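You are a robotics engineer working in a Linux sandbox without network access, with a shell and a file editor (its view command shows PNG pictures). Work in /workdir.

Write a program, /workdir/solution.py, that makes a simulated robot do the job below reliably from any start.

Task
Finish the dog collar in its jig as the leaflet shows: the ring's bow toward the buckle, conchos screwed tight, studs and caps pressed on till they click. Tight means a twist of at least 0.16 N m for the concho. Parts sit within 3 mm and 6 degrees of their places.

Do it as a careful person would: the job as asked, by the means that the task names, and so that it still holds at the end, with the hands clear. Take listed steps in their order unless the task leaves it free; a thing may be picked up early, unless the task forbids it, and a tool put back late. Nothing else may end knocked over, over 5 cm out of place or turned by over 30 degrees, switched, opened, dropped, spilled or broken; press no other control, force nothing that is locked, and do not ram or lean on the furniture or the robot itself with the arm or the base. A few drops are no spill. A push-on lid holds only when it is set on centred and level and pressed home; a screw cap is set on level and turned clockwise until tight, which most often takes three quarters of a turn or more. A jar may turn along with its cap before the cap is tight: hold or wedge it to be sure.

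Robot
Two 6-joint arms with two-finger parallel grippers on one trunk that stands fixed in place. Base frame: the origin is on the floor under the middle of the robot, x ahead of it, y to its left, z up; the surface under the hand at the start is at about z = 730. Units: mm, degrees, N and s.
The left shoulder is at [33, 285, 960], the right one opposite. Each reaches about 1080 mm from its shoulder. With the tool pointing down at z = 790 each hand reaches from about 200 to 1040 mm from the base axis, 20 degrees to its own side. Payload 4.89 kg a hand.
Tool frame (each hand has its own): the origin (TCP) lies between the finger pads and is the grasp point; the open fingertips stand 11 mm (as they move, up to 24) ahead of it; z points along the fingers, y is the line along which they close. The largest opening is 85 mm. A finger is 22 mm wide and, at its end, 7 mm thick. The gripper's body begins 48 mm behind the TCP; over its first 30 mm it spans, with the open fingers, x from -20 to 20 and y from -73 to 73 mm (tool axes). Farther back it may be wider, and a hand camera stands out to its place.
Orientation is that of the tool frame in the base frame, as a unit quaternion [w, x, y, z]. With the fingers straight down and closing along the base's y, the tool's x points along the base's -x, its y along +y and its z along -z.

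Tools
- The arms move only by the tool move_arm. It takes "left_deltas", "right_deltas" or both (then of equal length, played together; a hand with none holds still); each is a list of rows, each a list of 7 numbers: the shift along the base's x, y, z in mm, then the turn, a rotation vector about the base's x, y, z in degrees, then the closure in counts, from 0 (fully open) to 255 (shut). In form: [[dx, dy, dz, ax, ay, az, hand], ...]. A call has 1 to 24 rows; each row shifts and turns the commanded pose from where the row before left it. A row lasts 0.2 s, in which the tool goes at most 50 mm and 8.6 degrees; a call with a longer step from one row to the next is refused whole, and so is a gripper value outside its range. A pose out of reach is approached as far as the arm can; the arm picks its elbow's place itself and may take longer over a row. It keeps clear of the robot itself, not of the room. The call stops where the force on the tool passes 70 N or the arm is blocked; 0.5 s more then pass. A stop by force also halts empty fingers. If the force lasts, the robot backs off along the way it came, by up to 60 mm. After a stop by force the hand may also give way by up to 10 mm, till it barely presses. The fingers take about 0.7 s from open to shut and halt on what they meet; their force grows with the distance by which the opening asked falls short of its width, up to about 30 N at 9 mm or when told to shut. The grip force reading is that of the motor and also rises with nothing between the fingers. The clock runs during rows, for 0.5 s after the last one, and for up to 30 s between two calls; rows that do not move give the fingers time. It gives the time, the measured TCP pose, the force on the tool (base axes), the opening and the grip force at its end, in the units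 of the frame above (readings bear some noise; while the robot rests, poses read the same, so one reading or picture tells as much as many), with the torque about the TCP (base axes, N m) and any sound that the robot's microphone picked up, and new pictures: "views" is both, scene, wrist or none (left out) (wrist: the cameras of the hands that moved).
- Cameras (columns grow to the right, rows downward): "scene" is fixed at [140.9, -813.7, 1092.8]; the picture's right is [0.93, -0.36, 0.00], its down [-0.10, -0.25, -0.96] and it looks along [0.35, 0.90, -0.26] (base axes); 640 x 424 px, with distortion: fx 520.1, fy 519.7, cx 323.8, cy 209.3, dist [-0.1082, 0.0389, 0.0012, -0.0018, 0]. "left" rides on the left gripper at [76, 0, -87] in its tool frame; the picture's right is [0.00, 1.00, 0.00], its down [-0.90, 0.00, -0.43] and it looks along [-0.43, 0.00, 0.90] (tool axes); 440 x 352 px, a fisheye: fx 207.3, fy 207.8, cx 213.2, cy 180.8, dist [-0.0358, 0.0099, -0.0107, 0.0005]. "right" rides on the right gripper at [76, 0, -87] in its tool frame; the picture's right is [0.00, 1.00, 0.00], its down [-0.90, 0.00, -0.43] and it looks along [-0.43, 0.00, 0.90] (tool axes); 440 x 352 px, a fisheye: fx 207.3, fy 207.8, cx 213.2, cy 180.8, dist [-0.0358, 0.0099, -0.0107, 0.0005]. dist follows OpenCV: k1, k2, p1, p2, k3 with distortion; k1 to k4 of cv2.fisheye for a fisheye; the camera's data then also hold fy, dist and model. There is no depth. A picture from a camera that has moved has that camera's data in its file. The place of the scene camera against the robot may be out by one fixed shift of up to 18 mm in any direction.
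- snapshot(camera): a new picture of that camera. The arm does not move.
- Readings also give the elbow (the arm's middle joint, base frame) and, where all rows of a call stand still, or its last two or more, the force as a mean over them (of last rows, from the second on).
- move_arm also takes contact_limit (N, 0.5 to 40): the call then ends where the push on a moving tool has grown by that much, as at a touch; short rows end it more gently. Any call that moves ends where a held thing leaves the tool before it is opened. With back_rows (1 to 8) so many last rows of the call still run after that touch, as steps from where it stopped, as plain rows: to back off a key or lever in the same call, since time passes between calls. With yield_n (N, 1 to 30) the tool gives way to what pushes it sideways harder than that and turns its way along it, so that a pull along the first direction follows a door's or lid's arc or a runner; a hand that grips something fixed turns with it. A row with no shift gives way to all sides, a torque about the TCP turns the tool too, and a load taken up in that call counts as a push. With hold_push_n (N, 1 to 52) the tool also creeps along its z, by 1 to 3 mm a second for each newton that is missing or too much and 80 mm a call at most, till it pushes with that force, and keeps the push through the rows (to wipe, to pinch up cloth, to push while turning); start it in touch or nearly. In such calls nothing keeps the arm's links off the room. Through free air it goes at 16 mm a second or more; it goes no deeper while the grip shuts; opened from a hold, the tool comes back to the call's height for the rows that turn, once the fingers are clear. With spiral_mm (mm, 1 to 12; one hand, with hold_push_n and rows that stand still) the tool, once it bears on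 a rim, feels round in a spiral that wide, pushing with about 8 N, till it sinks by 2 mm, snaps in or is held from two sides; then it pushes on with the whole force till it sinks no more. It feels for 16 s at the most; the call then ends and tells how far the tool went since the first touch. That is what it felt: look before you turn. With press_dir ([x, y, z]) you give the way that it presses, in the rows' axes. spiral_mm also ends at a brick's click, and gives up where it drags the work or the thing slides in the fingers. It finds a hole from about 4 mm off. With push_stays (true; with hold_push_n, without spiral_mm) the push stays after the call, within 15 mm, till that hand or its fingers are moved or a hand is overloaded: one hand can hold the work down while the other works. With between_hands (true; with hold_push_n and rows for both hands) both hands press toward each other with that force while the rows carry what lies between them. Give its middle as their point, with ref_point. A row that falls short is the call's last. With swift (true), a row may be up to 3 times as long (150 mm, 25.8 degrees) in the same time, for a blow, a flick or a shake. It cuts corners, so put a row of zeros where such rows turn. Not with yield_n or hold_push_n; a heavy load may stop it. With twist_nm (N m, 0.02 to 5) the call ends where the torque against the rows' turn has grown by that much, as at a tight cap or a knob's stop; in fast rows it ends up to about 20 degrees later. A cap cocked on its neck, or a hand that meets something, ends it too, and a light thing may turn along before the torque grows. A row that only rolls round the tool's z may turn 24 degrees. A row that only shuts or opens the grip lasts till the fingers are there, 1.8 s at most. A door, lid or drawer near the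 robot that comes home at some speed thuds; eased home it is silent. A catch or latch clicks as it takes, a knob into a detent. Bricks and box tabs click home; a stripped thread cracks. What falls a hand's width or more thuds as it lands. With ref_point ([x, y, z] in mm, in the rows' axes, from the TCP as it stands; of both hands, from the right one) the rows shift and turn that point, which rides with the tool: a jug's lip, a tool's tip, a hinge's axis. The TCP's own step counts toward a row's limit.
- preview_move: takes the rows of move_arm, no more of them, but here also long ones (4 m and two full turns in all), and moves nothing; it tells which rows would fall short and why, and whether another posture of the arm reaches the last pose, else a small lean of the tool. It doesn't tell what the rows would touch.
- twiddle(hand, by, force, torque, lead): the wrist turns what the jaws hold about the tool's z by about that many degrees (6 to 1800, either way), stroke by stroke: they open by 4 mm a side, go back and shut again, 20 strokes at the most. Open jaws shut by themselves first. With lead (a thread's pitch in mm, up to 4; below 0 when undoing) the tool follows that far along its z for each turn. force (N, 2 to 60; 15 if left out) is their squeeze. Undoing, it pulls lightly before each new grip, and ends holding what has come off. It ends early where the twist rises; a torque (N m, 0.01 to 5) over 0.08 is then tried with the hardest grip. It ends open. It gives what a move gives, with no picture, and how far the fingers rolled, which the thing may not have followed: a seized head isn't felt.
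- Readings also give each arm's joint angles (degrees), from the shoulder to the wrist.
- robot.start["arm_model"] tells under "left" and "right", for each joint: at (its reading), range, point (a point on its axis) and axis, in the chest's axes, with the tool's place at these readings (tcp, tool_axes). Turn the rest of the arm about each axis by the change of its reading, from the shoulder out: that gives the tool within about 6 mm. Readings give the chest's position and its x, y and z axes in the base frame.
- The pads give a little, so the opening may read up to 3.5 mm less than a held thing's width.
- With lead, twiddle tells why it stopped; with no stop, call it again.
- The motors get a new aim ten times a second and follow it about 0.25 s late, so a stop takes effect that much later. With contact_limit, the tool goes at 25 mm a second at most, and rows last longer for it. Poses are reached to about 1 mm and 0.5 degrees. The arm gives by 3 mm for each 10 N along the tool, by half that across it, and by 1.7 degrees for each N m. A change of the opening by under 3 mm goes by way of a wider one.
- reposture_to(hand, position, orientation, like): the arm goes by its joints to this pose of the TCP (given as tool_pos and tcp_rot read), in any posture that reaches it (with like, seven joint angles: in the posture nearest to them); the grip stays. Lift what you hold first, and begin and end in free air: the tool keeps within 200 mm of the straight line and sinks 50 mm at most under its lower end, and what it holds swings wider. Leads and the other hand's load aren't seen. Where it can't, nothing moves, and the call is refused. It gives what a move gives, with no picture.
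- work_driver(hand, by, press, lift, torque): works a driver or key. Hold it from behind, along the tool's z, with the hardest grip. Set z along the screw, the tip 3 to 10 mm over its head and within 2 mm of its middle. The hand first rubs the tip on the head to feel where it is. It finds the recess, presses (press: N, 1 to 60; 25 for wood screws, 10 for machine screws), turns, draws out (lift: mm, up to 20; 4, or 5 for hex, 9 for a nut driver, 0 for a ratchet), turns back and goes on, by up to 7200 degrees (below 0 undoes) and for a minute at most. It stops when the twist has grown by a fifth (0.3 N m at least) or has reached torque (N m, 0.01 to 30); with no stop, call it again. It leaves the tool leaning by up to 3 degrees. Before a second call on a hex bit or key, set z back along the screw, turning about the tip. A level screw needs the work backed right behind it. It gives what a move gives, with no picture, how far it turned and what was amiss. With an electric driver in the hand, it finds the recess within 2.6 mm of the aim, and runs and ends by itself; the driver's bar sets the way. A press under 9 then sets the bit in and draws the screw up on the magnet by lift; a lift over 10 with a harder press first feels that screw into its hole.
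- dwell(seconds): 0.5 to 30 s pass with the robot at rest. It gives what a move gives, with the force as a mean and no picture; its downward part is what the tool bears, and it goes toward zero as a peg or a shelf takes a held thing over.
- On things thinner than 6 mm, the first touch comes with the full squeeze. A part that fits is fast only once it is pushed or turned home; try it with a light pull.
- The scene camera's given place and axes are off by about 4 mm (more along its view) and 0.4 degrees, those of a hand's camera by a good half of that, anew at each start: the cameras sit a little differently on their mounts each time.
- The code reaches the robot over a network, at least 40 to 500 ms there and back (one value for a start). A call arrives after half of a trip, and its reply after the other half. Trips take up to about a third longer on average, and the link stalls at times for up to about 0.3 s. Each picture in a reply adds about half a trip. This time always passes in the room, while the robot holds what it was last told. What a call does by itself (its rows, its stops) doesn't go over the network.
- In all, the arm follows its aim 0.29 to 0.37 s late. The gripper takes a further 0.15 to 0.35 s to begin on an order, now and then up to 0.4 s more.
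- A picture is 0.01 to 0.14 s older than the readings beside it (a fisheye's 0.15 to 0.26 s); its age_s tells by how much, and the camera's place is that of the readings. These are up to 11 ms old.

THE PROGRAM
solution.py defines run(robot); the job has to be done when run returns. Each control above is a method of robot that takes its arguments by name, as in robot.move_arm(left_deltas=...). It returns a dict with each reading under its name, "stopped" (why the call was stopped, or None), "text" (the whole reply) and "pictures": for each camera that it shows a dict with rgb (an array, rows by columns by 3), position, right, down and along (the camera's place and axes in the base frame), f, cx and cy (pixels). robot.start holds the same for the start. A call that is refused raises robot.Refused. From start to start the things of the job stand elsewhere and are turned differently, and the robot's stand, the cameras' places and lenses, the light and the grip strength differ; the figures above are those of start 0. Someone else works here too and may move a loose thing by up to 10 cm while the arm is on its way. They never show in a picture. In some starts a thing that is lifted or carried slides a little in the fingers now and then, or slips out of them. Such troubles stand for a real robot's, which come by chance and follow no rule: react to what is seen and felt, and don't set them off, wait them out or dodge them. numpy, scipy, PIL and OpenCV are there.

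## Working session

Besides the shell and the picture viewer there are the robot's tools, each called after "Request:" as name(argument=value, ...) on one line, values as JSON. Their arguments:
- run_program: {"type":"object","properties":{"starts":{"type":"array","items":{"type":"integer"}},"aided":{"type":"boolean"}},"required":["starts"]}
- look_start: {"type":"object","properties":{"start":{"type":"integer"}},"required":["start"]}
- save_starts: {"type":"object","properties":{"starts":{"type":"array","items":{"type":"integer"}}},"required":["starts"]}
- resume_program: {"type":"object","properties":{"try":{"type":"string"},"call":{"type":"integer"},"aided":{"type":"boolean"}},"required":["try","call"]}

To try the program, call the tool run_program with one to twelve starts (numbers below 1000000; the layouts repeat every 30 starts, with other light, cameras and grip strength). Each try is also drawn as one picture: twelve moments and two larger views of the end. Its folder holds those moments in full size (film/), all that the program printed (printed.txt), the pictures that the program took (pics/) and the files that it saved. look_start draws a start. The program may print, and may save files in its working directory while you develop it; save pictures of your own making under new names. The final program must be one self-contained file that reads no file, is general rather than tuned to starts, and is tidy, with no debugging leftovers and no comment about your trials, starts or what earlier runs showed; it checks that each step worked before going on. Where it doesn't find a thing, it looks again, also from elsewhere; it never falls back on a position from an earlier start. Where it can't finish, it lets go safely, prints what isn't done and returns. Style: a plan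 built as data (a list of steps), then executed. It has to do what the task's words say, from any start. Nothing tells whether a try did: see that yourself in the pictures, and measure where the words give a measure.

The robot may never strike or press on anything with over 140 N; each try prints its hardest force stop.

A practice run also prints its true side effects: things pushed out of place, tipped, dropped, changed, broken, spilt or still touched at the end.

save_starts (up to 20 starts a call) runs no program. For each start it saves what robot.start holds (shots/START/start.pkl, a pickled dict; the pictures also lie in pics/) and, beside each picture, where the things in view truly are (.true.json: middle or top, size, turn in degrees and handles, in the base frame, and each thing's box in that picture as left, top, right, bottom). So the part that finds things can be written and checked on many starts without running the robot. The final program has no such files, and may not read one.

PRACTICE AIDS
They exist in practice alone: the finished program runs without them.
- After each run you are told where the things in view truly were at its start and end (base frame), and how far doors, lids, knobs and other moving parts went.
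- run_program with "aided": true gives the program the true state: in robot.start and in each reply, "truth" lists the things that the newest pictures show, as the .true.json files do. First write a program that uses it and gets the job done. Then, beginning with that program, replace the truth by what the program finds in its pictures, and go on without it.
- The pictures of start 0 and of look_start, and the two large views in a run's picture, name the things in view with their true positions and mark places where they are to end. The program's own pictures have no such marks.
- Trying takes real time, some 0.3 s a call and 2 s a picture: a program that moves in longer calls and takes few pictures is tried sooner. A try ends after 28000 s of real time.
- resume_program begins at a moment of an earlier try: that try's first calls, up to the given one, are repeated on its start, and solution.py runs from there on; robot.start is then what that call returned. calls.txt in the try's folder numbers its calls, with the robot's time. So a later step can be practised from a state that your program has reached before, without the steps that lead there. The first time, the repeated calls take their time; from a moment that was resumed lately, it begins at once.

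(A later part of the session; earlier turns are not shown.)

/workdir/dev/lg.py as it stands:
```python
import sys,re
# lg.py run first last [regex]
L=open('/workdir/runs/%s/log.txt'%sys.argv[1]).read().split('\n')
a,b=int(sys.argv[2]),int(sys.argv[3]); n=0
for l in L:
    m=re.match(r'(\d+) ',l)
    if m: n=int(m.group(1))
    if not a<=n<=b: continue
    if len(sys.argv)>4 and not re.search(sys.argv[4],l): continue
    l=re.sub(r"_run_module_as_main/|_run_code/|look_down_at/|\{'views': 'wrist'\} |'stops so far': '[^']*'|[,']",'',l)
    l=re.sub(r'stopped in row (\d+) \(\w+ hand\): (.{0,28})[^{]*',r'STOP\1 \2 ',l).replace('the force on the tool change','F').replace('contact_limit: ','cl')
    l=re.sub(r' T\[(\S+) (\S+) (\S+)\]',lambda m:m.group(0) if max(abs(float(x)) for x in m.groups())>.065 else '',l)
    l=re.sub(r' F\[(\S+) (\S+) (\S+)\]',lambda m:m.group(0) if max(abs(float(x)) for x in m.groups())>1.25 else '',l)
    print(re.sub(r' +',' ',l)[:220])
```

View /workdir/start0/pics/000_scene.png

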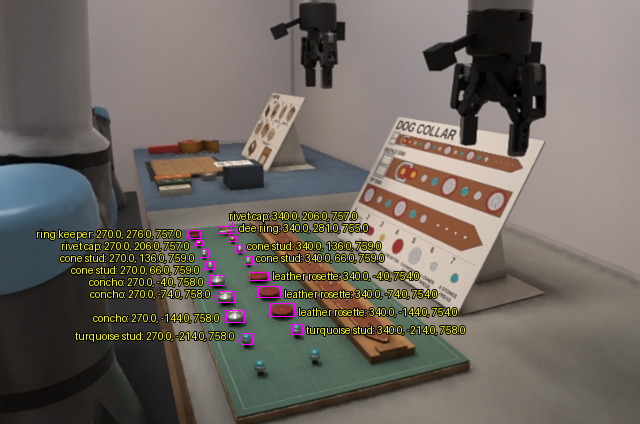

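```bash
cd /workdir; ls runs/018_start70 runs/018_start70/film; python3 dev/lg.py 018_start70 0 130
```

```text
runs/018_start70:
calls.txt
film
film.png
log.txt
pics
printed.txt
shots.pkl
solution.py

runs/018_start70/film:
00_0s.png
01_51s.png
02_78s.png
03_120s.png
04_153s.png
05_222s.png
06_281s.png
07_393s.png
08_489s.png
09_673s.png
10_789s.png
11_911s.png
1 4.5 r set_up/park n19 p[452.4 -479.3 1100.1] e[0.0 0.0 -0.0] j6 -28 w85.1 
2 5.9 l set_up/overview/look n3 p[587.2 513.3 1099.8] e[0.0 0.0 -0.0] j6 -24 w84.9 
3 11.4 l set_up/overview/look n24 p[419.8 0.5 1050.2] e[0.0 0.0 -0.0] j6 35 w84.9 PIC0
 # find_strap <434.18 95.09 761.80 h89.7>
4 15.5 l set_up/calibrate/look n15 p[390.1 243.0 861.4] e[0.0 0.0 -0.0] j6 7 w84.9 PIC1
5 19.1 l set_up/calibrate/look n14 p[390.2 -58.3 860.3] e[0.0 0.0 -0.0] j6 42 w84.9 PIC2
6 23.4 l set_up/calibrate/look n17 p[336.1 121.1 834.0] e[90.1 0.1 0.1] j6 118 w84.9 PIC3
7 27.8 l set_up/calibrate/look n18 p[334.5 32.1 835.5] e[-90.1 -25.1 -0.1] j6 -45 w84.9 PIC4
8 30.3 l set_up/calibrate/look n8 p[335.2 31.8 834.2] e[-90.1 25.2 -0.1] j6 -61 w84.9 PIC5
9 32.7 l set_up/calibrate/look n8 p[334.7 91.6 814.5] e[-90.0 0.0 -0.2] j6 -58 w84.9 PIC6
 # calibrate [[-0.00 -1.16 -0.59 -0.09 0.36 -0.18] 744.63 0.14]
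 # find_strap <433.00 97.50 761.43 h90.0>
 # parts 25 [concho<271.00 -43.70 752.63 h90.0> 1.00 concho<271.00 26.30 752.63 h90.0> 1.00 stone<340.00 -113.70 752.63 h90.0> 0.99 cone<271.00 167.40 752.63 h90.0> 0.99 concho<270.00 97.40 752.63 h90.0> 0.99 stone<269.0
 # STEP ring at +210 mm
10 42.7 l set_wrist n18 p[440.7 400.2 919.6] e[-90.0 0.1 -0.1] j6 -108 w84.9 
11 47.4 l set_wrist nreposture_to {hand: left} p[440.2 400.1 920.2] e[-90.2 0.0 -0.2] j6 72 w84.9 
12 50.4 l locate/look n11 p[338.6 304.2 814.5] e[-90.1 0.1 0.1] j6 86 w45.1 PIC7
 # pinpoint <340.37 365.59 752.63 h90.0>
13 53.1 l pick/look n8 p[339.2 376.8 814.7] e[-90.1 -0.1 0.1] j6 70 w45.1 PIC8
 # hover [[0.88 -1.00 -0.00]]
14 55.1 l pick/settle n5 p[340.5 375.2 791.5] e[-90.1 -0.1 0.1] j6 71 w45.1 
15 57.2 l pick n7 {cl4} p[341.4 375.2 774.9] e[-90.1 0.1 0.1] j6 71 w45.1 
16 58.2 l pick/settle n1 p[341.4 375.2 774.9] e[-90.1 -0.1 0.1] j6 71 w45.1 
17 59.3 l pick/settle n2 p[339.1 375.9 774.9] e[-90.1 -0.1 0.1] j6 71 w45.1 
18 60.4 l pick/settle n2 p[340.2 375.9 774.7] e[-90.1 0.1 0.1] j6 71 w45.1 
19 62.3 l pick n1 p[340.2 375.9 774.8] e[-90.1 0.1 0.1] j6 71 w33.6 
 # origin [-10.34 0.22 22.16]
20 66.9 l locate_place/look n19 p[432.1 232.3 814.2] e[-90.1 -0.1 0.1] j6 98 w33.6 PIC9
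 # fit_strap <434.44 96.78 761.43 h89.8>
21 70.9 l set_on/settle n12 p[435.8 317.4 793.6] e[-90.1 0.1 0.1] j6 85 w33.6 
22 72.0 l set_on/settle n2 p[435.8 317.4 793.7] e[-90.1 0.1 0.1] j6 85 w33.6 
23 73.1 l set_on/settle n2 p[435.8 317.4 793.7] e[-90.1 0.1 0.1] j6 85 w33.6 
24 74.3 l set_on/settle n2 p[435.8 317.4 793.7] e[-90.1 0.1 0.1] j6 85 w33.6 
25 75.4 l set_on/settle n2 p[434.9 316.3 792.7] e[-90.1 0.1 0.1] j6 85 w33.6 
26 77.8 l set_on/lower n8 {cl5} p[434.5 316.4 784.5] e[-90.1 0.1 0.1] j6 85 w33.6 
 # lowered [0 0] 0.90 [-0.69 0.71]
27 79.1 l release n1 p[434.5 316.4 784.5] e[-90.1 0.1 0.1] j6 85 w43.4 
28 82.2 l check/look n12 p[434.9 245.1 813.8] e[-90.1 -0.1 0.1] j6 96 w43.4 PIC10
 # pinpoint <434.40 306.01 761.43 h88.8>
 # check 0.96 [-0.77 0.77 -1.04]
 # STEP keeper at +210 mm
29 85.5 l locate/look n11 p[270.3 297.2 815.1] e[-90.1 0.1 0.1] j6 87 w30.3 PIC11
 # pinpoint <270.27 376.70 752.63 h90.4>
30 88.0 l pick/look n8 p[270.7 375.7 814.5] e[-89.6 -0.1 0.1] j6 64 w30.3 PIC12
 # hover [[0.90 1.00 0.00]]
31 89.8 l pick/settle n4 p[270.2 376.5 795.9] e[-89.6 -0.1 0.1] j6 64 w30.3 
32 91.9 l pick n7 {cl4} p[270.8 377.0 778.8] e[-89.6 -0.1 0.1] j6 64 w30.3 
33 93.0 l pick/settle n1 p[270.8 377.0 778.9] e[-89.6 -0.1 0.1] j6 64 w30.3 
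34 94.4 l pick n1 p[270.8 377.0 779.0] e[-89.6 0.0 0.2] j6 64 w20.3 
 # origin [-0.37 -0.53 26.37]
35 99.1 l locate_place/look n20 p[433.8 232.0 814.3] e[-90.2 0.1 0.2] j6 98 w20.3 PIC13
 # fit_strap <435.28 96.72 761.43 h90.0>
36 102.6 l set_on/settle n10 p[434.9 306.8 798.7] e[-90.2 0.1 0.2] j6 87 w20.3 
37 105.1 l set_on/lower n10 {cl5} p[435.2 306.5 789.9] e[-90.2 0.1 0.2] j6 87 w20.3 STOP9 F {STOP9 "the force on the tool chang 
 # lowered [0 0] 2.10 [-0.48 0.11]
38 106.4 l release n1 p[435.2 306.5 789.9] e[-90.2 0.1 0.2] j6 87 w28.3 
39 109.6 l check/look n12 p[435.1 232.0 815.0] e[-89.6 -0.1 -0.2] j6 98 w28.3 PIC14
 # pinpoint <435.43 306.74 761.43 h89.5>
 # check 0.76 [0.02 -0.15 -0.48]
 # STEP rivet cap at +225.5 mm
40 112.3 l locate/look n9 p[338.8 230.0 816.2] e[-89.5 -0.1 -0.2] j6 101 w22.2 PIC15
 # pinpoint <340.60 306.97 752.63 h90.0>
41 115.0 l pick/look n9 p[339.6 310.0 815.1] e[-89.6 -0.1 -0.2] j6 85 w22.2 PIC16
 # hover [[0.92 1.00 -0.00]]
42 116.9 l pick/settle n5 p[341.5 310.6 794.5] e[-89.6 -0.1 -0.2] j6 85 w22.2 
43 118.0 l pick/settle n2 p[340.2 310.3 794.6] e[-89.6 -0.1 -0.2] j6 85 w22.2 
44 120.2 l pick n7 {cl4} p[340.6 311.9 778.8] e[-89.6 -0.1 -0.2] j6 85 w22.2 
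45 121.1 l pick/settle n1 p[340.6 311.9 778.8] e[-89.6 -0.1 -0.2] j6 85 w22.2 
46 122.3 l pick/settle n2 p[340.0 310.3 778.4] e[-89.6 -0.1 -0.2] j6 85 w22.2 
47 123.8 l pick n1 p[340.0 310.4 778.4] e[-89.6 -0.1 -0.2] j6 85 w11.1 
 # origin [-3.33 0.54 25.79]
48 128.1 l locate_place/look n18 p[434.5 246.4 815.4] e[-89.6 -0.1 -0.2] j6 96 w11.1 PIC17
 # fit_strap <435.22 96.48 761.43 h90.0>
49 131.6 l set_on/settle n10 p[434.4 325.0 797.2] e[-89.5 0.0 -0.0] j6 84 w11.1 
50 132.8 l set_on/settle n2 p[435.3 325.3 797.3] e[-89.5 0.0 -0.0] j6 84 w11.1 
51 135.2 l set_on/lower n9 {cl5} p[434.8 325.6 791.2] e[-89.5 -0.2 0.0] j6 84 w11.1 STOP9 F {STOP9 "the force on the tool chang 
 # lowered [0 0] 3.98 [0.29 0.31]
52 137.0 l press/lower n9 {cl10} p[435.1 325.6 789.9] e[-89.5 -0.2 0.0] j6 84 w11.1 STOP5 F {heard: snap STOP5 "the force on the tool chang 
53 139.8 l release n1 p[435.1 325.6 789.9] e[-89.5 -0.1 0.1] j6 84 w20.8 
54 143.1 l check/look n13 p[434.0 244.3 813.9] e[-90.2 -0.0 0.2] j6 96 w20.8 PIC18
 # pinpoint <435.60 322.40 764.03 h90.0>
 # check 0.96 [0.42 -0.38 0.00]
 # STEP rivet cap at +194.5 mm
55 146.3 l locate/look n11 p[268.4 231.3 815.7] e[-90.2 0.2 0.0] j6 104 w22.9 PIC19
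 # pinpoint <270.55 307.03 752.63 h90.0>
56 148.8 l pick/look n8 p[270.6 302.7 815.6] e[-90.2 0.2 0.1] j6 85 w22.9 PIC20
 # hover [[0.93 0.00 1.00]]
57 150.6 l pick/settle n5 p[270.5 303.5 795.1] e[-90.2 0.2 0.0] j6 85 w22.9 
58 152.7 l pick n7 {cl4} p[270.2 303.1 778.0] e[-90.2 0.2 0.0] j6 85 w22.9 
59 153.7 l pick/settle n1 p[270.2 303.1 778.1] e[-90.2 0.2 0.0] j6 85 w22.9 
60 155.0 l pick n1 p[270.2 303.1 778.1] e[-90.2 0.2 0.0] j6 85 w11.3 
 # origin [3.93 0.41 25.47]
61 159.8 l locate_place/look n20 p[435.9 215.1 813.9] e[-90.2 0.2 0.0] j6 100 w11.3 PIC21
 # fit_strap <436.04 96.62 761.43 h90.2>
62 163.4 l set_on/settle n10 p[436.5 287.1 796.9] e[-90.2 0.2 0.1] j6 90 w11.3 
63 164.5 l set_on/settle n2 p[435.5 286.9 796.9] e[-90.2 0.2 0.1] j6 90 w11.3 
64 167.1 l set_on/lower n9 {cl5} p[434.5 288.2 790.5] e[-90.2 0.2 0.1] j6 90 w11.3 STOP9 F {STOP9 "the force on the tool chang 
 # lowered [0 0] 3.61 [1.05 0.95]
65 169.0 l press/lower n9 {cl10} p[434.6 288.0 789.5] e[-90.2 0.2 0.0] j6 90 w11.3 STOP6 F {heard: snap STOP6 "the force on the tool chang 
66 170.3 l release n1 p[433.8 288.0 789.4] e[-90.2 0.2 0.0] j6 90 w20.4 
67 173.5 l check/look n12 p[435.3 214.6 814.3] e[-89.5 -0.4 -0.1] j6 101 w20.4 PIC22
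 # pinpoint <435.24 291.71 764.03 h90.2>
 # check 0.92 [0.58 0.12 0.00]
 # STEP rosette at +100 mm
68 176.8 l locate/look n12 p[342.0 21.9 814.3] e[-89.6 -0.4 -0.1] j6 129 w43.5 PIC23
 # pinpoint <340.15 96.86 752.63 h90.0>
69 179.3 l pick/look n8 p[340.5 96.3 813.4] e[-89.5 -0.4 -0.1] j6 121 w43.5 PIC24
 # hover [[0.91 0.00 -0.00]]
70 181.1 l pick/settle n5 p[340.3 98.4 788.8] e[-89.5 -0.4 -0.1] j6 121 w43.5 
71 182.3 l pick/settle n2 p[339.3 97.1 788.7] e[-89.6 -0.4 -0.1] j6 121 w43.5 
72 184.4 l pick n7 {cl4} p[339.5 96.1 773.5] e[-89.6 -0.4 -0.1] j6 122 w43.5 
73 185.4 l pick/settle n1 p[339.5 96.1 773.5] e[-89.6 -0.4 -0.1] j6 122 w43.5 
74 186.5 l pick/settle n2 p[340.0 97.2 773.7] e[-89.5 -0.4 -0.1] j6 121 w43.5 
75 188.4 l pick n1 p[340.0 97.2 773.8] e[-89.5 -0.4 -0.1] j6 121 w33.2 
 # origin [-0.31 -0.00 21.17]
76 192.6 l locate_place/look n17 p[434.7 122.0 813.0] e[-89.6 -0.4 -0.1] j6 113 w33.2 PIC25
 # fit_strap <434.87 96.93 761.43 h90.0>
77 196.5 l set_on/settle n11 p[434.5 196.3 793.0] e[-90.0 -0.3 0.2] j6 103 w33.2 
78 197.6 l set_on/settle n2 p[434.3 196.9 792.9] e[-90.0 -0.3 0.2] j6 103 w33.2 
79 200.0 l set_on/lower n8 {cl5} p[435.1 197.9 786.0] e[-90.0 -0.3 0.2] j6 103 w33.2 
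 # lowered [0 0] 3.40 [0.72 -0.35]
80 201.7 l release n1 p[435.1 197.9 786.0] e[-90.0 -0.3 0.2] j6 103 w42.0 
81 204.9 l check/look n12 p[435.1 121.4 814.1] e[-90.0 -0.3 0.2] j6 112 w42.0 PIC26
 # pinpoint <434.88 197.51 761.43 h90.0>
 # check 0.78 [0.58 -0.01 0.00]
 # STEP rosette at +0 mm
82 208.2 l locate/look n12 p[340.0 -51.1 813.0] e[-90.0 -0.3 0.2] j6 135 w44.0 PIC27
 # pinpoint <340.21 26.93 752.63 h90.0>
83 210.7 l pick/look n8 p[340.0 28.1 812.9] e[-90.0 -0.3 0.2] j6 128 w44.0 PIC28
 # hover [[0.93 0.00 -0.00]]
84 212.5 l pick/settle n5 p[340.5 27.4 790.7] e[-90.0 -0.3 0.2] j6 128 w44.0 
85 214.7 l pick n7 {cl4} p[339.9 27.0 774.3] e[-90.0 -0.3 0.2] j6 129 w44.0 
86 215.6 l pick/settle n1 p[339.9 27.0 774.3] e[-90.0 -0.3 0.2] j6 129 w44.0 
87 217.5 l pick n1 p[339.9 27.0 774.3] e[-90.0 -0.3 0.2] j6 129 w33.3 
 # origin [-0.13 0.19 21.67]
88 221.5 l locate_place/look n16 p[435.2 21.1 813.7] e[-90.0 -0.3 0.2] j6 123 w33.3 PIC29
 # fit_strap <435.14 97.13 761.43 h90.0>
89 225.3 l set_on/settle n11 p[434.6 96.9 794.4] e[-90.0 -0.3 0.2] j6 115 w33.3 
90 227.8 l set_on/lower n9 {cl5} p[435.2 97.2 784.8] e[-90.0 -0.2 0.2] j6 115 w33.3 
 # lowered [0 0] 1.70 [0.03 -0.15]
91 229.2 l release n1 p[435.4 97.2 784.5] e[-90.0 -0.2 0.2] j6 115 w41.2 
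92 232.3 l check/look n12 p[434.5 21.2 815.3] e[-90.0 -0.2 0.2] j6 123 w41.2 PIC30
 # pinpoint <435.06 96.76 761.43 h90.0>
 # check 0.75 [-0.37 0.08 0.00]
 # STEP rosette at -100 mm
93 237.4 l set_wrist n21 p[439.7 400.7 920.6] e[-90.0 -0.2 0.2] j6 72 w41.2 
94 242.1 l set_wrist nreposture_to {hand: left} p[440.3 400.0 920.0] e[-89.9 -0.0 -0.2] j6 -108 w41.2 
95 247.7 l locate/look n24 p[341.0 -119.7 815.3] e[-89.8 0.1 0.1] j6 -40 w42.8 PIC31
 # pinpoint <340.32 -43.37 752.63 h90.0>
96 250.1 l pick/look n8 p[339.5 -44.5 814.5] e[-89.8 0.1 0.1] j6 -45 w42.8 PIC32
 # hover [[0.93 1.00 -0.00]]
97 252.0 l pick/settle n5 p[339.2 -43.6 789.5] e[-89.8 0.1 0.1] j6 -45 w42.8 
98 253.2 l pick/settle n2 p[340.3 -43.6 789.7] e[-89.8 0.1 0.1] j6 -45 w42.8 
99 255.3 l pick n7 {cl4} p[340.2 -43.6 773.8] e[-89.8 0.1 0.1] j6 -45 w42.8 
100 256.2 l pick/settle n1 p[340.2 -43.6 773.8] e[-89.8 0.1 0.1] j6 -45 w42.8 
101 257.8 l pick n1 p[340.2 -43.6 773.9] e[-89.8 0.1 0.1] j6 -45 w33.2 
 # origin [0.20 0.15 21.27]
102 261.9 l locate_place/look n17 p[434.0 -78.3 815.6] e[-89.8 0.1 0.1] j6 -49 w33.2 PIC33
 # fit_strap <435.01 97.05 761.43 h90.0>
103 265.8 l set_on/settle n11 p[434.4 -2.7 792.6] e[-89.8 0.1 0.1] j6 -55 w33.2 
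104 266.9 l set_on/settle n2 p[434.8 -3.8 792.6] e[-89.8 0.1 0.1] j6 -55 w33.2 
105 268.0 l set_on/settle n2 p[435.5 -2.5 793.5] e[-89.8 0.1 0.1] j6 -55 w33.2 
106 269.1 l set_on/settle n2 p[434.3 -2.6 793.7] e[-89.8 0.1 0.1] j6 -55 w33.2 
107 270.3 l set_on/settle n2 p[435.8 -3.5 792.7] e[-89.8 0.1 0.1] j6 -55 w33.2 
108 272.7 l set_on/lower n8 {cl5} p[434.6 -3.7 786.0] e[-89.8 0.1 0.1] j6 -55 w33.2 
 # lowered [0 0] 3.30 [-0.52 0.44]
109 274.0 l release n1 p[435.7 -3.3 786.0] e[-89.8 0.1 0.1] j6 -55 w42.4 
110 277.2 l check/look n12 p[435.9 -79.1 815.2] e[-89.8 0.1 0.1] j6 -49 w42.0 PIC34
 # pinpoint <436.00 -3.18 761.43 h90.0>
 # check 0.83 [-0.23 -0.99 0.00]
 # STEP concho at +100 mm
111 280.5 l locate/look n12 p[269.9 20.7 815.6] e[-89.8 0.1 0.1] j6 -45 w35.8 PIC35
 # pinpoint <270.30 96.81 752.63 h90.0>
112 283.0 l pick/look n8 p[272.1 97.8 814.3] e[-89.8 0.1 0.1] j6 -54 w35.8 PIC36
 # hover [[1.00 1.00 -1.00]]
113 284.9 l pick/settle n5 p[269.9 97.5 794.1] e[-89.8 0.1 0.1] j6 -53 w35.8 
114 286.0 l pick/settle n2 p[270.0 97.5 794.2] e[-89.8 0.1 0.1] j6 -53 T[0.03 -0.01 0.07] w35.8 
115 288.1 l pick n7 {cl4} p[270.8 97.6 776.9] e[-89.8 0.1 0.1] j6 -53 w35.8 
116 289.1 l pick/settle n1 p[270.9 97.6 777.0] e[-89.8 0.1 0.1] j6 -53 w35.8 
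117 290.2 l pick/settle n2 p[270.0 96.2 777.0] e[-89.8 0.1 0.1] j6 -53 w35.8 
118 291.8 l pick n1 p[270.0 96.2 776.9] e[-89.8 0.1 0.1] j6 -53 w24.9 
 # origin [0.58 0.33 24.27]
119 296.4 l locate_place/look n19 p[434.9 120.6 813.9] e[-89.8 0.0 0.2] j6 -67 w24.9 PIC37
 # fit_strap <435.30 96.72 761.43 h90.0>
120 300.0 l set_on/settle n10 p[435.5 195.3 797.4] e[-89.8 0.0 0.2] j6 -77 w24.9 
121 301.1 l set_on/settle n2 p[435.3 196.5 797.3] e[-89.8 0.0 0.2] j6 -77 w24.9 
122 303.4 l set_on/lower n10 {cl5} p[435.4 196.4 790.3] e[-89.8 0.0 0.2] j6 -77 F[-1.3 -1.2 0.0] w24.9 STOP8 F {STOP8 "the force on the tool chang 
 # lowered [0 0] 4.60 [0.33 -0.10]
123 304.9 l screw/release n1 p[435.4 196.3 790.3] e[-89.8 0.0 0.2] j6 -77 w34.0 
124 308.3 l screw/settle n13 p[436.2 197.0 790.1] e[151.9 0.1 -0.2] j6 165 w34.0 
125 309.4 l screw/settle n2 p[435.2 196.9 790.1] e[151.8 0.1 -0.2] j6 164 w34.0 
126 310.9 l screw n1 p[434.7 197.2 789.9] e[151.8 0.1 -0.2] j6 164 w25.8 
127 314.3 l screw n13 {twist_nm: 0.15} p[434.5 196.6 789.4] e[-138.5 -0.2 -0.2] j6 -126 F[0.6 -2.7 0.1] w25.8 
128 315.8 l screw/release n1 p[434.5 196.6 789.4] e[-138.1 -0.2 -0.2] j6 -125 w34.4 
129 319.5 l screw/settle n15 p[435.3 196.6 789.8] e[152.1 -0.2 0.1] j6 165 w34.4 
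130 320.9 l screw n1 p[435.2 196.6 789.9] e[152.1 -0.2 0.1] j6 165 w25.7 
```

```bash
cd /workdir; python3 dev/lg.py 018_start70 130 160; echo ....; python3 dev/lg.py 018_start70 0 2000 'STEP|TROUBLE|lowered|check |press/|hover|origin' | tail -95
```

```text
130 320.9 l screw n1 p[435.2 196.6 789.9] e[152.1 -0.2 0.1] j6 165 w25.7 
131 324.2 l screw n13 {twist_nm: 0.15} p[435.3 197.3 789.6] e[-138.1 0.1 0.2] j6 -125 w25.7 
132 326.0 l screw/release n1 p[435.3 197.3 789.5] e[-138.1 0.1 0.2] j6 -125 w34.4 
133 329.7 l screw/settle n15 p[435.0 197.4 790.1] e[152.0 0.0 -0.1] j6 165 w34.4 
134 330.9 l screw/settle n2 p[435.3 196.3 790.0] e[151.9 0.0 -0.1] j6 165 w34.4 
135 332.2 l screw n1 p[434.9 196.2 790.2] e[151.9 0.0 -0.0] j6 165 w24.8 
136 335.6 l screw n13 {twist_nm: 0.15} p[435.4 196.5 789.6] e[-137.9 0.1 -0.0] j6 -125 w24.8 
137 336.9 l screw/release n1 p[435.4 196.5 789.7] e[-137.9 0.1 -0.0] j6 -125 w34.2 
138 340.7 l screw/settle n15 p[435.8 197.0 789.6] e[152.0 0.0 -0.1] j6 165 w34.2 
139 342.2 l screw n1 p[435.7 196.9 789.6] e[152.0 0.0 -0.1] j6 165 w25.3 
140 345.1 l screw n13 {twist_nm: 0.15} p[435.6 195.9 789.7] e[-53.0 0.4 -0.2] j6 -40 T[0.04 -0.02 -0.18] w24.7 STOP11 the torque grew by the amoun {STOP11 the torque grew by the amoun 
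141 346.4 l screw n3 p[435.4 197.0 789.6] e[-55.9 0.4 -0.2] j6 -43 T[0.05 -0.05 0.15] w24.7 
142 347.3 l screw n1 p[435.4 196.9 789.6] e[-55.9 0.4 -0.2] j6 -43 T[-0.06 0.0 0.13] w24.7 
143 348.6 l screw n3 p[435.4 196.9 789.6] e[-60.0 0.3 -0.1] j6 -47 T[-0.11 -0.02 0.19] w24.7 
144 349.6 l screw n1 p[435.4 196.9 789.6] e[-60.1 0.3 -0.1] j6 -47 T[0.08 -0.05 0.11] w24.7 
145 350.9 l screw n3 p[434.8 196.8 789.3] e[-63.9 0.2 -0.0] j6 -51 F[1.58 0.86 0.12] T[0.0 -0.07 0.24] w24.7 
146 351.9 l screw n1 p[434.8 196.7 789.3] e[-64.0 0.2 -0.0] j6 -51 F[1.5 0.9 -0.17] T[0.11 -0.11 0.07] w24.7 
147 353.2 l screw n3 p[434.8 196.7 789.3] e[-67.8 0.2 -0.1] j6 -55 T[0.0 -0.03 0.24] w24.7 
148 354.1 l screw n1 p[434.9 196.7 789.3] e[-68.1 0.3 0.0] j6 -55 T[-0.1 -0.03 0.21] w24.7 
149 355.5 l screw n3 p[435.3 196.5 789.5] e[-71.8 0.4 0.0] j6 -59 T[-0.04 -0.05 0.34] w24.7 
150 356.5 l screw n1 p[435.3 196.5 789.5] e[-72.0 0.4 0.0] j6 -59 T[-0.03 -0.06 0.28] w24.7 
151 357.8 l release n1 p[435.3 196.5 789.5] e[-72.6 0.4 0.0] j6 -60 w33.9 
152 361.0 l check/look n12 p[435.7 120.5 815.3] e[-89.4 0.2 0.1] j6 -67 w33.9 PIC38
 # pinpoint <435.79 197.35 764.43 h90.0>
 # check 0.98 [0.63 -0.49 0.00]
 # STEP concho at +0 mm
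153 364.5 l locate/look n13 p[270.8 -49.2 814.2] e[-89.4 0.1 -0.1] j6 -39 w36.0 PIC39
 # pinpoint <270.52 26.62 752.63 h90.0>
154 367.0 l pick/look n8 p[269.9 25.6 814.7] e[-89.4 0.1 -0.1] j6 -45 w36.0 PIC40
 # hover [[1.00 1.00 -0.00]]
155 368.8 l pick/settle n5 p[271.1 26.3 793.9] e[-89.4 0.1 -0.1] j6 -45 F[0.5 -2.2 -0.6] w36.0 
156 371.0 l pick n7 {cl4} p[270.0 26.0 777.8] e[-89.4 0.1 -0.1] j6 -45 w36.0 
157 371.9 l pick/settle n1 p[270.1 25.9 777.8] e[-89.4 0.1 -0.1] j6 -45 w36.0 
158 373.1 l pick/settle n2 p[270.0 25.9 777.8] e[-89.4 0.1 -0.1] j6 -45 w36.0 
159 374.2 l pick/settle n2 p[271.2 26.2 777.8] e[-89.4 0.1 -0.1] j6 -45 w36.0 
160 375.4 l pick/settle n2 p[270.9 27.0 777.7] e[-89.4 0.1 -0.1] j6 -45 w36.0 
....
 # hover [[0.92 1.00 -0.00]]
 # origin [-3.33 0.54 25.79]
 # lowered [0 0] 3.98 [0.29 0.31]
52 137.0 l press/lower n9 {cl10} p[435.1 325.6 789.9] e[-89.5 -0.2 0.0] j6 84 w11.1 STOP5 F {heard: snap STOP5 "the force on the tool chang 
 # check 0.96 [0.42 -0.38 0.00]
 # STEP rivet cap at +194.5 mm
 # hover [[0.93 0.00 1.00]]
 # origin [3.93 0.41 25.47]
 # lowered [0 0] 3.61 [1.05 0.95]
65 169.0 l press/lower n9 {cl10} p[434.6 288.0 789.5] e[-90.2 0.2 0.0] j6 90 w11.3 STOP6 F {heard: snap STOP6 "the force on the tool chang 
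 # check 0.92 [0.58 0.12 0.00]
 # STEP rosette at +100 mm
 # hover [[0.91 0.00 -0.00]]
 # origin [-0.31 -0.00 21.17]
 # lowered [0 0] 3.40 [0.72 -0.35]
 # check 0.78 [0.58 -0.01 0.00]
 # STEP rosette at +0 mm
 # hover [[0.93 0.00 -0.00]]
 # origin [-0.13 0.19 21.67]
 # lowered [0 0] 1.70 [0.03 -0.15]
 # check 0.75 [-0.37 0.08 0.00]
 # STEP rosette at -100 mm
 # hover [[0.93 1.00 -0.00]]
 # origin [0.20 0.15 21.27]
 # lowered [0 0] 3.30 [-0.52 0.44]
 # check 0.83 [-0.23 -0.99 0.00]
 # STEP concho at +100 mm
 # hover [[1.00 1.00 -1.00]]
 # origin [0.58 0.33 24.27]
 # lowered [0 0] 4.60 [0.33 -0.10]
 # check 0.98 [0.63 -0.49 0.00]
 # STEP concho at +0 mm
 # hover [[1.00 1.00 -0.00]]
 # origin [-0.44 -0.05 24.27]
 # lowered [0 0] 4.90 [0.38 0.26]
 # check 0.98 [-0.22 -0.34 0.00]
 # STEP concho at -100 mm
 # hover [[1.00 1.00 -0.00]]
 # origin [-0.02 -0.11 24.67]
 # lowered [0 0] 5.90 [0.63 -0.27]
 # check 0.96 [1.14 -0.46 0.00]
 # STEP cone at +164 mm
 # hover [[1.00 1.00 -0.00]]
 # origin [-0.16 -0.24 26.17]
 # lowered [0 0] 0.30 [-0.97 -0.24]
276 594.1 l press/lower n8 {cl10} p[435.6 261.5 787.1] e[-90.2 0.0 -0.2] j6 94 F[0.0 -0.9 1.4] w12.5 STOP5 F {STOP5 "the force on the tool chang 
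 # check 0.67 [-0.75 -0.32 0.00]
 # STEP cone at +36 mm
 # hover [[0.99 1.00 -1.00]]
 # origin [0.28 -0.27 25.47]
 # lowered [0 0] -0.40 [-0.04 0.26]
289 624.2 l press/lower n8 {cl10} p[435.5 132.9 786.5] e[-90.0 0.0 0.2] j6 111 w12.4 STOP5 F {STOP5 "the force on the tool chang 
 # check 0.60 [-0.25 -0.10 0.00]
 # STEP cone at -36 mm
 # hover [[1.00 1.00 -0.00]]
 # origin [0.24 0.36 25.47]
 # lowered [0 0] -0.30 [-0.01 0.54]
307 668.2 l press/lower n8 {cl10} p[435.8 60.8 786.6] e[-90.0 0.6 0.1] j6 -61 F[-3.2 -1.2 0.3] T[-0.05 0.07 0.01] w12.3 STOP5 F {STOP5 "the force on the tool chang 
 # check 0.79 [0.07 0.06 0.00]
 # STEP cone at -164 mm
 # hover [[1.00 1.00 -1.00]]
 # origin [-0.07 -0.52 25.77]
 # lowered [0 0] 0.20 [-0.19 0.37]
325 704.9 l press/lower n8 {cl10} p[435.2 -66.8 786.1] e[-90.0 -0.1 -0.1] j6 -50 T[0.0 0.08 -0.01] w12.5 STOP5 F {heard: snap STOP5 "the force on the tool chang 
 # check 0.70 [-0.69 0.05 0.00]
 # STEP stone at +136 mm
 # hover [[0.92 1.00 -0.00]]
 # origin [0.04 -0.21 25.30]
 # lowered [0 0] 3.10 [0.81 -1.46]
 # lowered [0 0] 0.70 [-0.62 0.72]
353 779.9 r press/lower n9 {cl10} p[435.3 230.6 786.4] e[90.1 0.2 -0.1] j6 -40 w13.3 STOP6 F {heard: snap STOP6 "the force on the tool chang 
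 # check 0.95 [0.50 -0.10 0.00]
 # STEP stone at +64 mm
 # hover [[0.91 1.00 -0.00]]
 # origin [-0.14 0.47 26.30]
 # lowered [0 0] 2.70 [-1.06 -0.44]
 # lowered [0 0] 3.50 [1.78 0.37]
 # lowered [1.40 0.00] 3.00 [0.61 -0.40]
 # lowered [0.70 1.21] 3.50 [0.32 1.34]
 # lowered [-0.70 1.21] 3.60 [-0.89 2.00]
 # lowered [-1.40 0.00] -0.40 [-1.12 0.67]
380 835.5 r press/lower n8 {cl10} p[434.9 157.6 787.5] e[89.7 -0.2 0.4] j6 -44 F[-1.1 1.3 0.4] T[0.08 0.01 -0.01] w13.2 STOP5 F {STOP5 "the force on the tool chang 
 # check 0.93 [-2.79 -0.42 0.00]
 # STEP stone at -64 mm
 # hover [[0.94 1.00 -0.00]]
 # origin [0.37 0.36 25.20]
 # lowered [0 0] -0.40 [-0.14 -0.02]
396 871.1 r press/lower n8 {cl10} p[435.1 28.8 786.3] e[90.2 0.1 -0.4] j6 -53 F[0.2 0.5 1.4] w12.9 STOP5 F {STOP5 "the force on the tool chang 
 # check 0.95 [-0.31 -0.75 0.00]
 # STEP stone at -136 mm
 # hover [[0.93 0.00 -0.00]]
 # origin [0.21 0.12 26.80]
 # lowered [0 0] -0.70 [-0.05 0.06]
411 904.4 r press/lower n8 {cl10} p[435.4 -44.0 787.6] e[89.6 0.1 -0.2] j6 -59 w13.3 STOP7 F {STOP7 "the force on the tool chang 
 # check 0.94 [-0.64 -0.74 0.00]
```

```bash
cd /workdir; for r in 60 69 74; do echo == $r; python3 dev/lg.py 018_start$r 0 3000 'STEP|TROUBLE|set_wrist nrep|take_over|park' | cut -c1-120 | awk '{printf "%s |", $0} END {print ""}' | sed 's/ # STEP//g; s/ mm//g' | cut -c1-2500; done; tail -12 runs/018_start74/log.txt | cut -c1-400
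```

```text
== 60
1 4.2 r set_up/park n17 p[449.6 -479.8 1100.0] e[0.0 0.0 -0.0] j6 -29 w85.3  | ring at +210 | keeper at +210 |21 75.1 l set_wrist nreposture_to {hand: left} p[440.5 400.1 919.9] e[-90.1 -0.2 0.1] j6 72 w43.5  | rivet cap at +225.5 | rivet cap at +194.5 | rosette at +100 |62 176.5 l set_wrist nreposture_to {hand: left} p[440.4 400.0 919.6] e[-90.0 -0.1 -0.1] j6 -108 w20.8  | rosette at +0 | rosette at -100 | concho at +100 | concho at +0 | # TROUBLE the concho at +0 does not get tight | concho at +0 |1227 1741.5 l take_over/park n12 p[388.9 -153.4 1099.5] e[0.2 0.1 -0.2] j6 49 w34.3  |1228 1747.1 l take_over/park n24 p[450.2 480.4 1099.2] e[0.2 0.1 -0.2] j6 -29 w34.3  |1229 1752.4 r take_over/calibrate/look n22 p[388.5 -153.5 859.9] e[0.0 0.0 -0.0] j6 21 w85.3 PIC44 |1230 1756.2 r take_over/calibrate/look n14 p[389.5 146.1 859.6] e[0.0 0.0 -0.0] j6 48 w85.3 PIC45 |1231 1760.5 r take_over/calibrate/look n17 p[333.6 -33.7 834.6] e[-89.9 0.2 -0.0] j6 128 w85.3 PIC46 |1232 1765.1 r take_over/calibrate/look n18 p[333.5 56.1 834.8] e[89.9 -25.2 0.1] j6 -38 w85.3 PIC47 |1233 1767.7 r take_over/calibrate/look n8 p[334.2 56.5 834.9] e[90.0 25.0 0.2] j6 -54 w85.3 PIC48 |1234 1770.2 r take_over/calibrate/look n8 p[333.6 -3.9 815.4] e[90.0 -0.2 0.2] j6 -49 w85.3 PIC49 | # TROUBLE the concho at +0 does not go over its post | concho at +0 | # TROUBLE no loose concho is in sight | concho at -100 | # TROUBLE no loose concho is in sight | concho at -100 | # TROUBLE no loose concho is in sight | concho at -100 | # TROUBLE no loose concho is in sight | cone at +164 | # TROUBLE the cone slipped out of the fingers | cone at +164 | # TROUBLE the fingers closed to 0.0 on the cone | cone at +164 | # TROUBLE the fingers closed to 0.0 on the cone | cone at +36 |1347 2036.5 r take_over/park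 n12 p[388.8 145.1 1099.6] e[0.1 0.1 -0.0] j6 48 w20.9  |1348 2042.1 r take_over/park n24 p[450.5 -479.6 1099.4] e[0.1 0.1 -0.0] j6 -29 w20.9  | # TROUBLE the cone at +36 did not click | cone at +36 | # TROUBLE the cone at +36 did not click | cone at +36 | # TROUBLE the cone at +36 does not go over its post | cone at -36 | # TROUBLE the cone is not where it was seen | cone at -36 | # TROUBLE the cone is not where it was seen | cone at -36 | # TROUBLE the fingers met something on the way down to the cone | cone at -164 | # TROUBLE the cone is not where it was seen | cone at -164 | # TROUBLE the cone is not where it was seen | cone at -164 | # TROUBLE the cone is not where it was seen | stone at +136
== 69
1 3.1 r set_up/park n12 p[450.5 -480.4 1098.6] e[0.0 0.0 -0.0] j6 -29 w85.0  | ring at +210 | keeper at +210 | rivet cap at +225.5 | # TROUBLE the rivet cap at +225.5 did not click | rivet cap at +225.5 | # TROUBLE the rivet cap at +225.5 does not go over its post | rivet cap at +225.5 | # TROUBLE the fingers met something on the way down to the rivet cap | rivet cap at +194.5 | # TROUBLE the fingers met something on the way down to the rivet cap | rivet cap at +194.5 | # TROUBLE the fingers met something on the way down to the rivet cap | rivet cap at +194.5 | # TROUBLE the fingers met something on the way down to the rivet cap | rosette at +100 | rosette at +0 | rosette at -100 | concho at +100 | concho at +0 |293 574.2 l take_over/park n11 p[486.5 -80.6 1099.0] e[-89.7 0.2 -0.1] j6 -52 w33.9  |294 579.6 l take_over/park n24 p[449.5 479.0 1101.0] e[-89.6 -0.1 0.1] j6 -118 w33.9  |295 584.3 r take_over/calibrate/look n20 p[440.2 -255.8 860.2] e[0.0 0.0 -0.0] j6 4 w85.0 PIC71 |296 587.8 r take_over/calibrate/look n14 p[441.2 44.3 857.5] e[0.0 0.0 -0.0] j6 38 w85.0 PIC72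 |297 592.0 r take_over/calibrate/look n17 p[385.3 -133.7 833.9] e[-90.0 0.0 -0.2] j6 113 w85.0 PIC73 |298 596.3 r take_over/calibrate/look n18 p[385.8 -44.1 833.8] e[90.0 -25.0 0.2] j6 -51 w85.0 PIC74 |299 598.6 r take_over/calibrate/look n8 p[386.2 -43.7 834.1] e[90.0 24.9 -0.2] j6 -64 w85.0 PIC75 |300 601.0 r take_over/calibrate/look n8 p[385.8 -104.6 814.3] e[90.2 -0.1 -0.1] j6 -63 w85.0 PIC76 | concho at -100 | cone at +164 | cone at +36 | cone at -36 | # TROUBLE the cone at -36 did not click | cone at -36 | # TROUBLE the cone at -36 does not go over its post | cone at -36 | # TROUBLE the fingers met something on the way down to the cone | cone at -164 | # TROUBLE the fingers met something on the way down to the cone | cone at -164 | # TROUBLE the fingers met something on the way down to the cone | cone at -164 | # TROUBLE the fingers met something on the way down to the cone | stone at +136 | stone at +64 | stone at -64 |818 1420.3 r set_wrist nreposture_to {hand: right} p[440.0 -399.6 920.0] e[89.8 -0.3 0.2] j6 72 w22.6  | # TROUBLE the stone at -64 did not click |838 1463.2 r survey/set_wrist nreposture_to {hand: right} p[439.8 -400.3 920.2] e[89.7 -0.1 0.2] j6 -108 w22.9  | stone at -64 | # TROUBLE the fingers met something on the way down to the stone | stone at -64 | # TROUBLE the fingers met something on the way down to the stone | stone at -136 |861 1532.9 r set_wrist nreposture
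== 74
1 2.7 r set_up/park n9 p[449.3 -479.2 1100.0] e[0.0 0.0 -0.0] j6 -28 w85.0  | ring at +210 | keeper at +210 |22 79.0 l set_wrist nreposture_to {hand: left} p[440.1 399.9 920.1] e[-90.0 0.1 -0.1] j6 72 F[-1.3 0.0 0.5] w43.6  | rivet cap at +225.5 | rivet cap at +194.5 | rosette at +100 |72 207.1 l set_wrist nreposture_to {hand: left} p[439.8 400.1 919.8] e[-90.0 0.2 -0.1] j6 -108 w20.6  | rosette at +0 | rosette at -100 | concho at +100 | concho at +0 |283 609.5 l take_over/park n8 p[434.2 -28.1 1039.9] e[-88.4 -0.2 -0.3] j6 -52 w34.3  |284 615.4 l take_over/park n24 p[449.6 480.6 1100.3] e[-88.4 -0.2 -0.3] j6 -117 F[-0.4 0.4 1.4] w34.3  |285 620.6 r take_over/calibrate/look n21 p[387.2 -202.6 859.5] e[0.0 0.0 -0.0] j6 14 w85.0 PIC39 |286 624.8 r take_over/calibrate/look n14 p[388.5 97.0 859.5] e[0.0 0.0 -0.0] j6 45 w85.0 PIC40 |287 629.5 r take_over/calibrate/look n17 p[335.5 -83.3 835.5] e[-90.0 0.0 -0.0] j6 123 w85.0 PIC41 |288 634.5 r take_over/calibrate/look n18 p[334.7 6.5 833.5] e[89.8 -25.1 0.0] j6 -42 w85.0 PIC42 |289 637.3 r take_over/calibrate/look n8 p[334.7 5.9 835.2] e[90.0 24.9 0.2] j6 -58 w85.0 PIC43 |290 640.3 r take_over/calibrate/look n8 p[333.5 -53.1 814.6] e[90.0 0.1 0.1] j6 -54 w85.0 PIC44 | concho at -100 | cone at +164 | cone at +36 | cone at -36 | cone at -164 | stone at +136 | stone at +64 |695 1407.0 r set_wrist nreposture_to {hand: right} p[439.9 -400.2 920.4] e[90.1 0.2 0.2] j6 72 w22.8  |
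    ~~~~~~~~~~~~~~^^^^^^
  File "solution.py", line 542, in set_wrist
    self.reply = self.robot.reposture_to(hand=self.name, position=spot, orientation=[w, x, y, z], like=like)
                 ~~~~~~~~~~~~~~~~~~~~~~~^^^^^^^^^^^^^^^^^^^^^^^^^^^^^^^^^^^^^^^^^^^^^^^^^^^^^^^^^^^^^^^^^^^^
  File "solution.py", line 899, in call
    r = f(**kw); s.n += 1
    return self._answer()
           ~~~~~~~~~~~~^^
Refused: it found no way there; nothing moved
```

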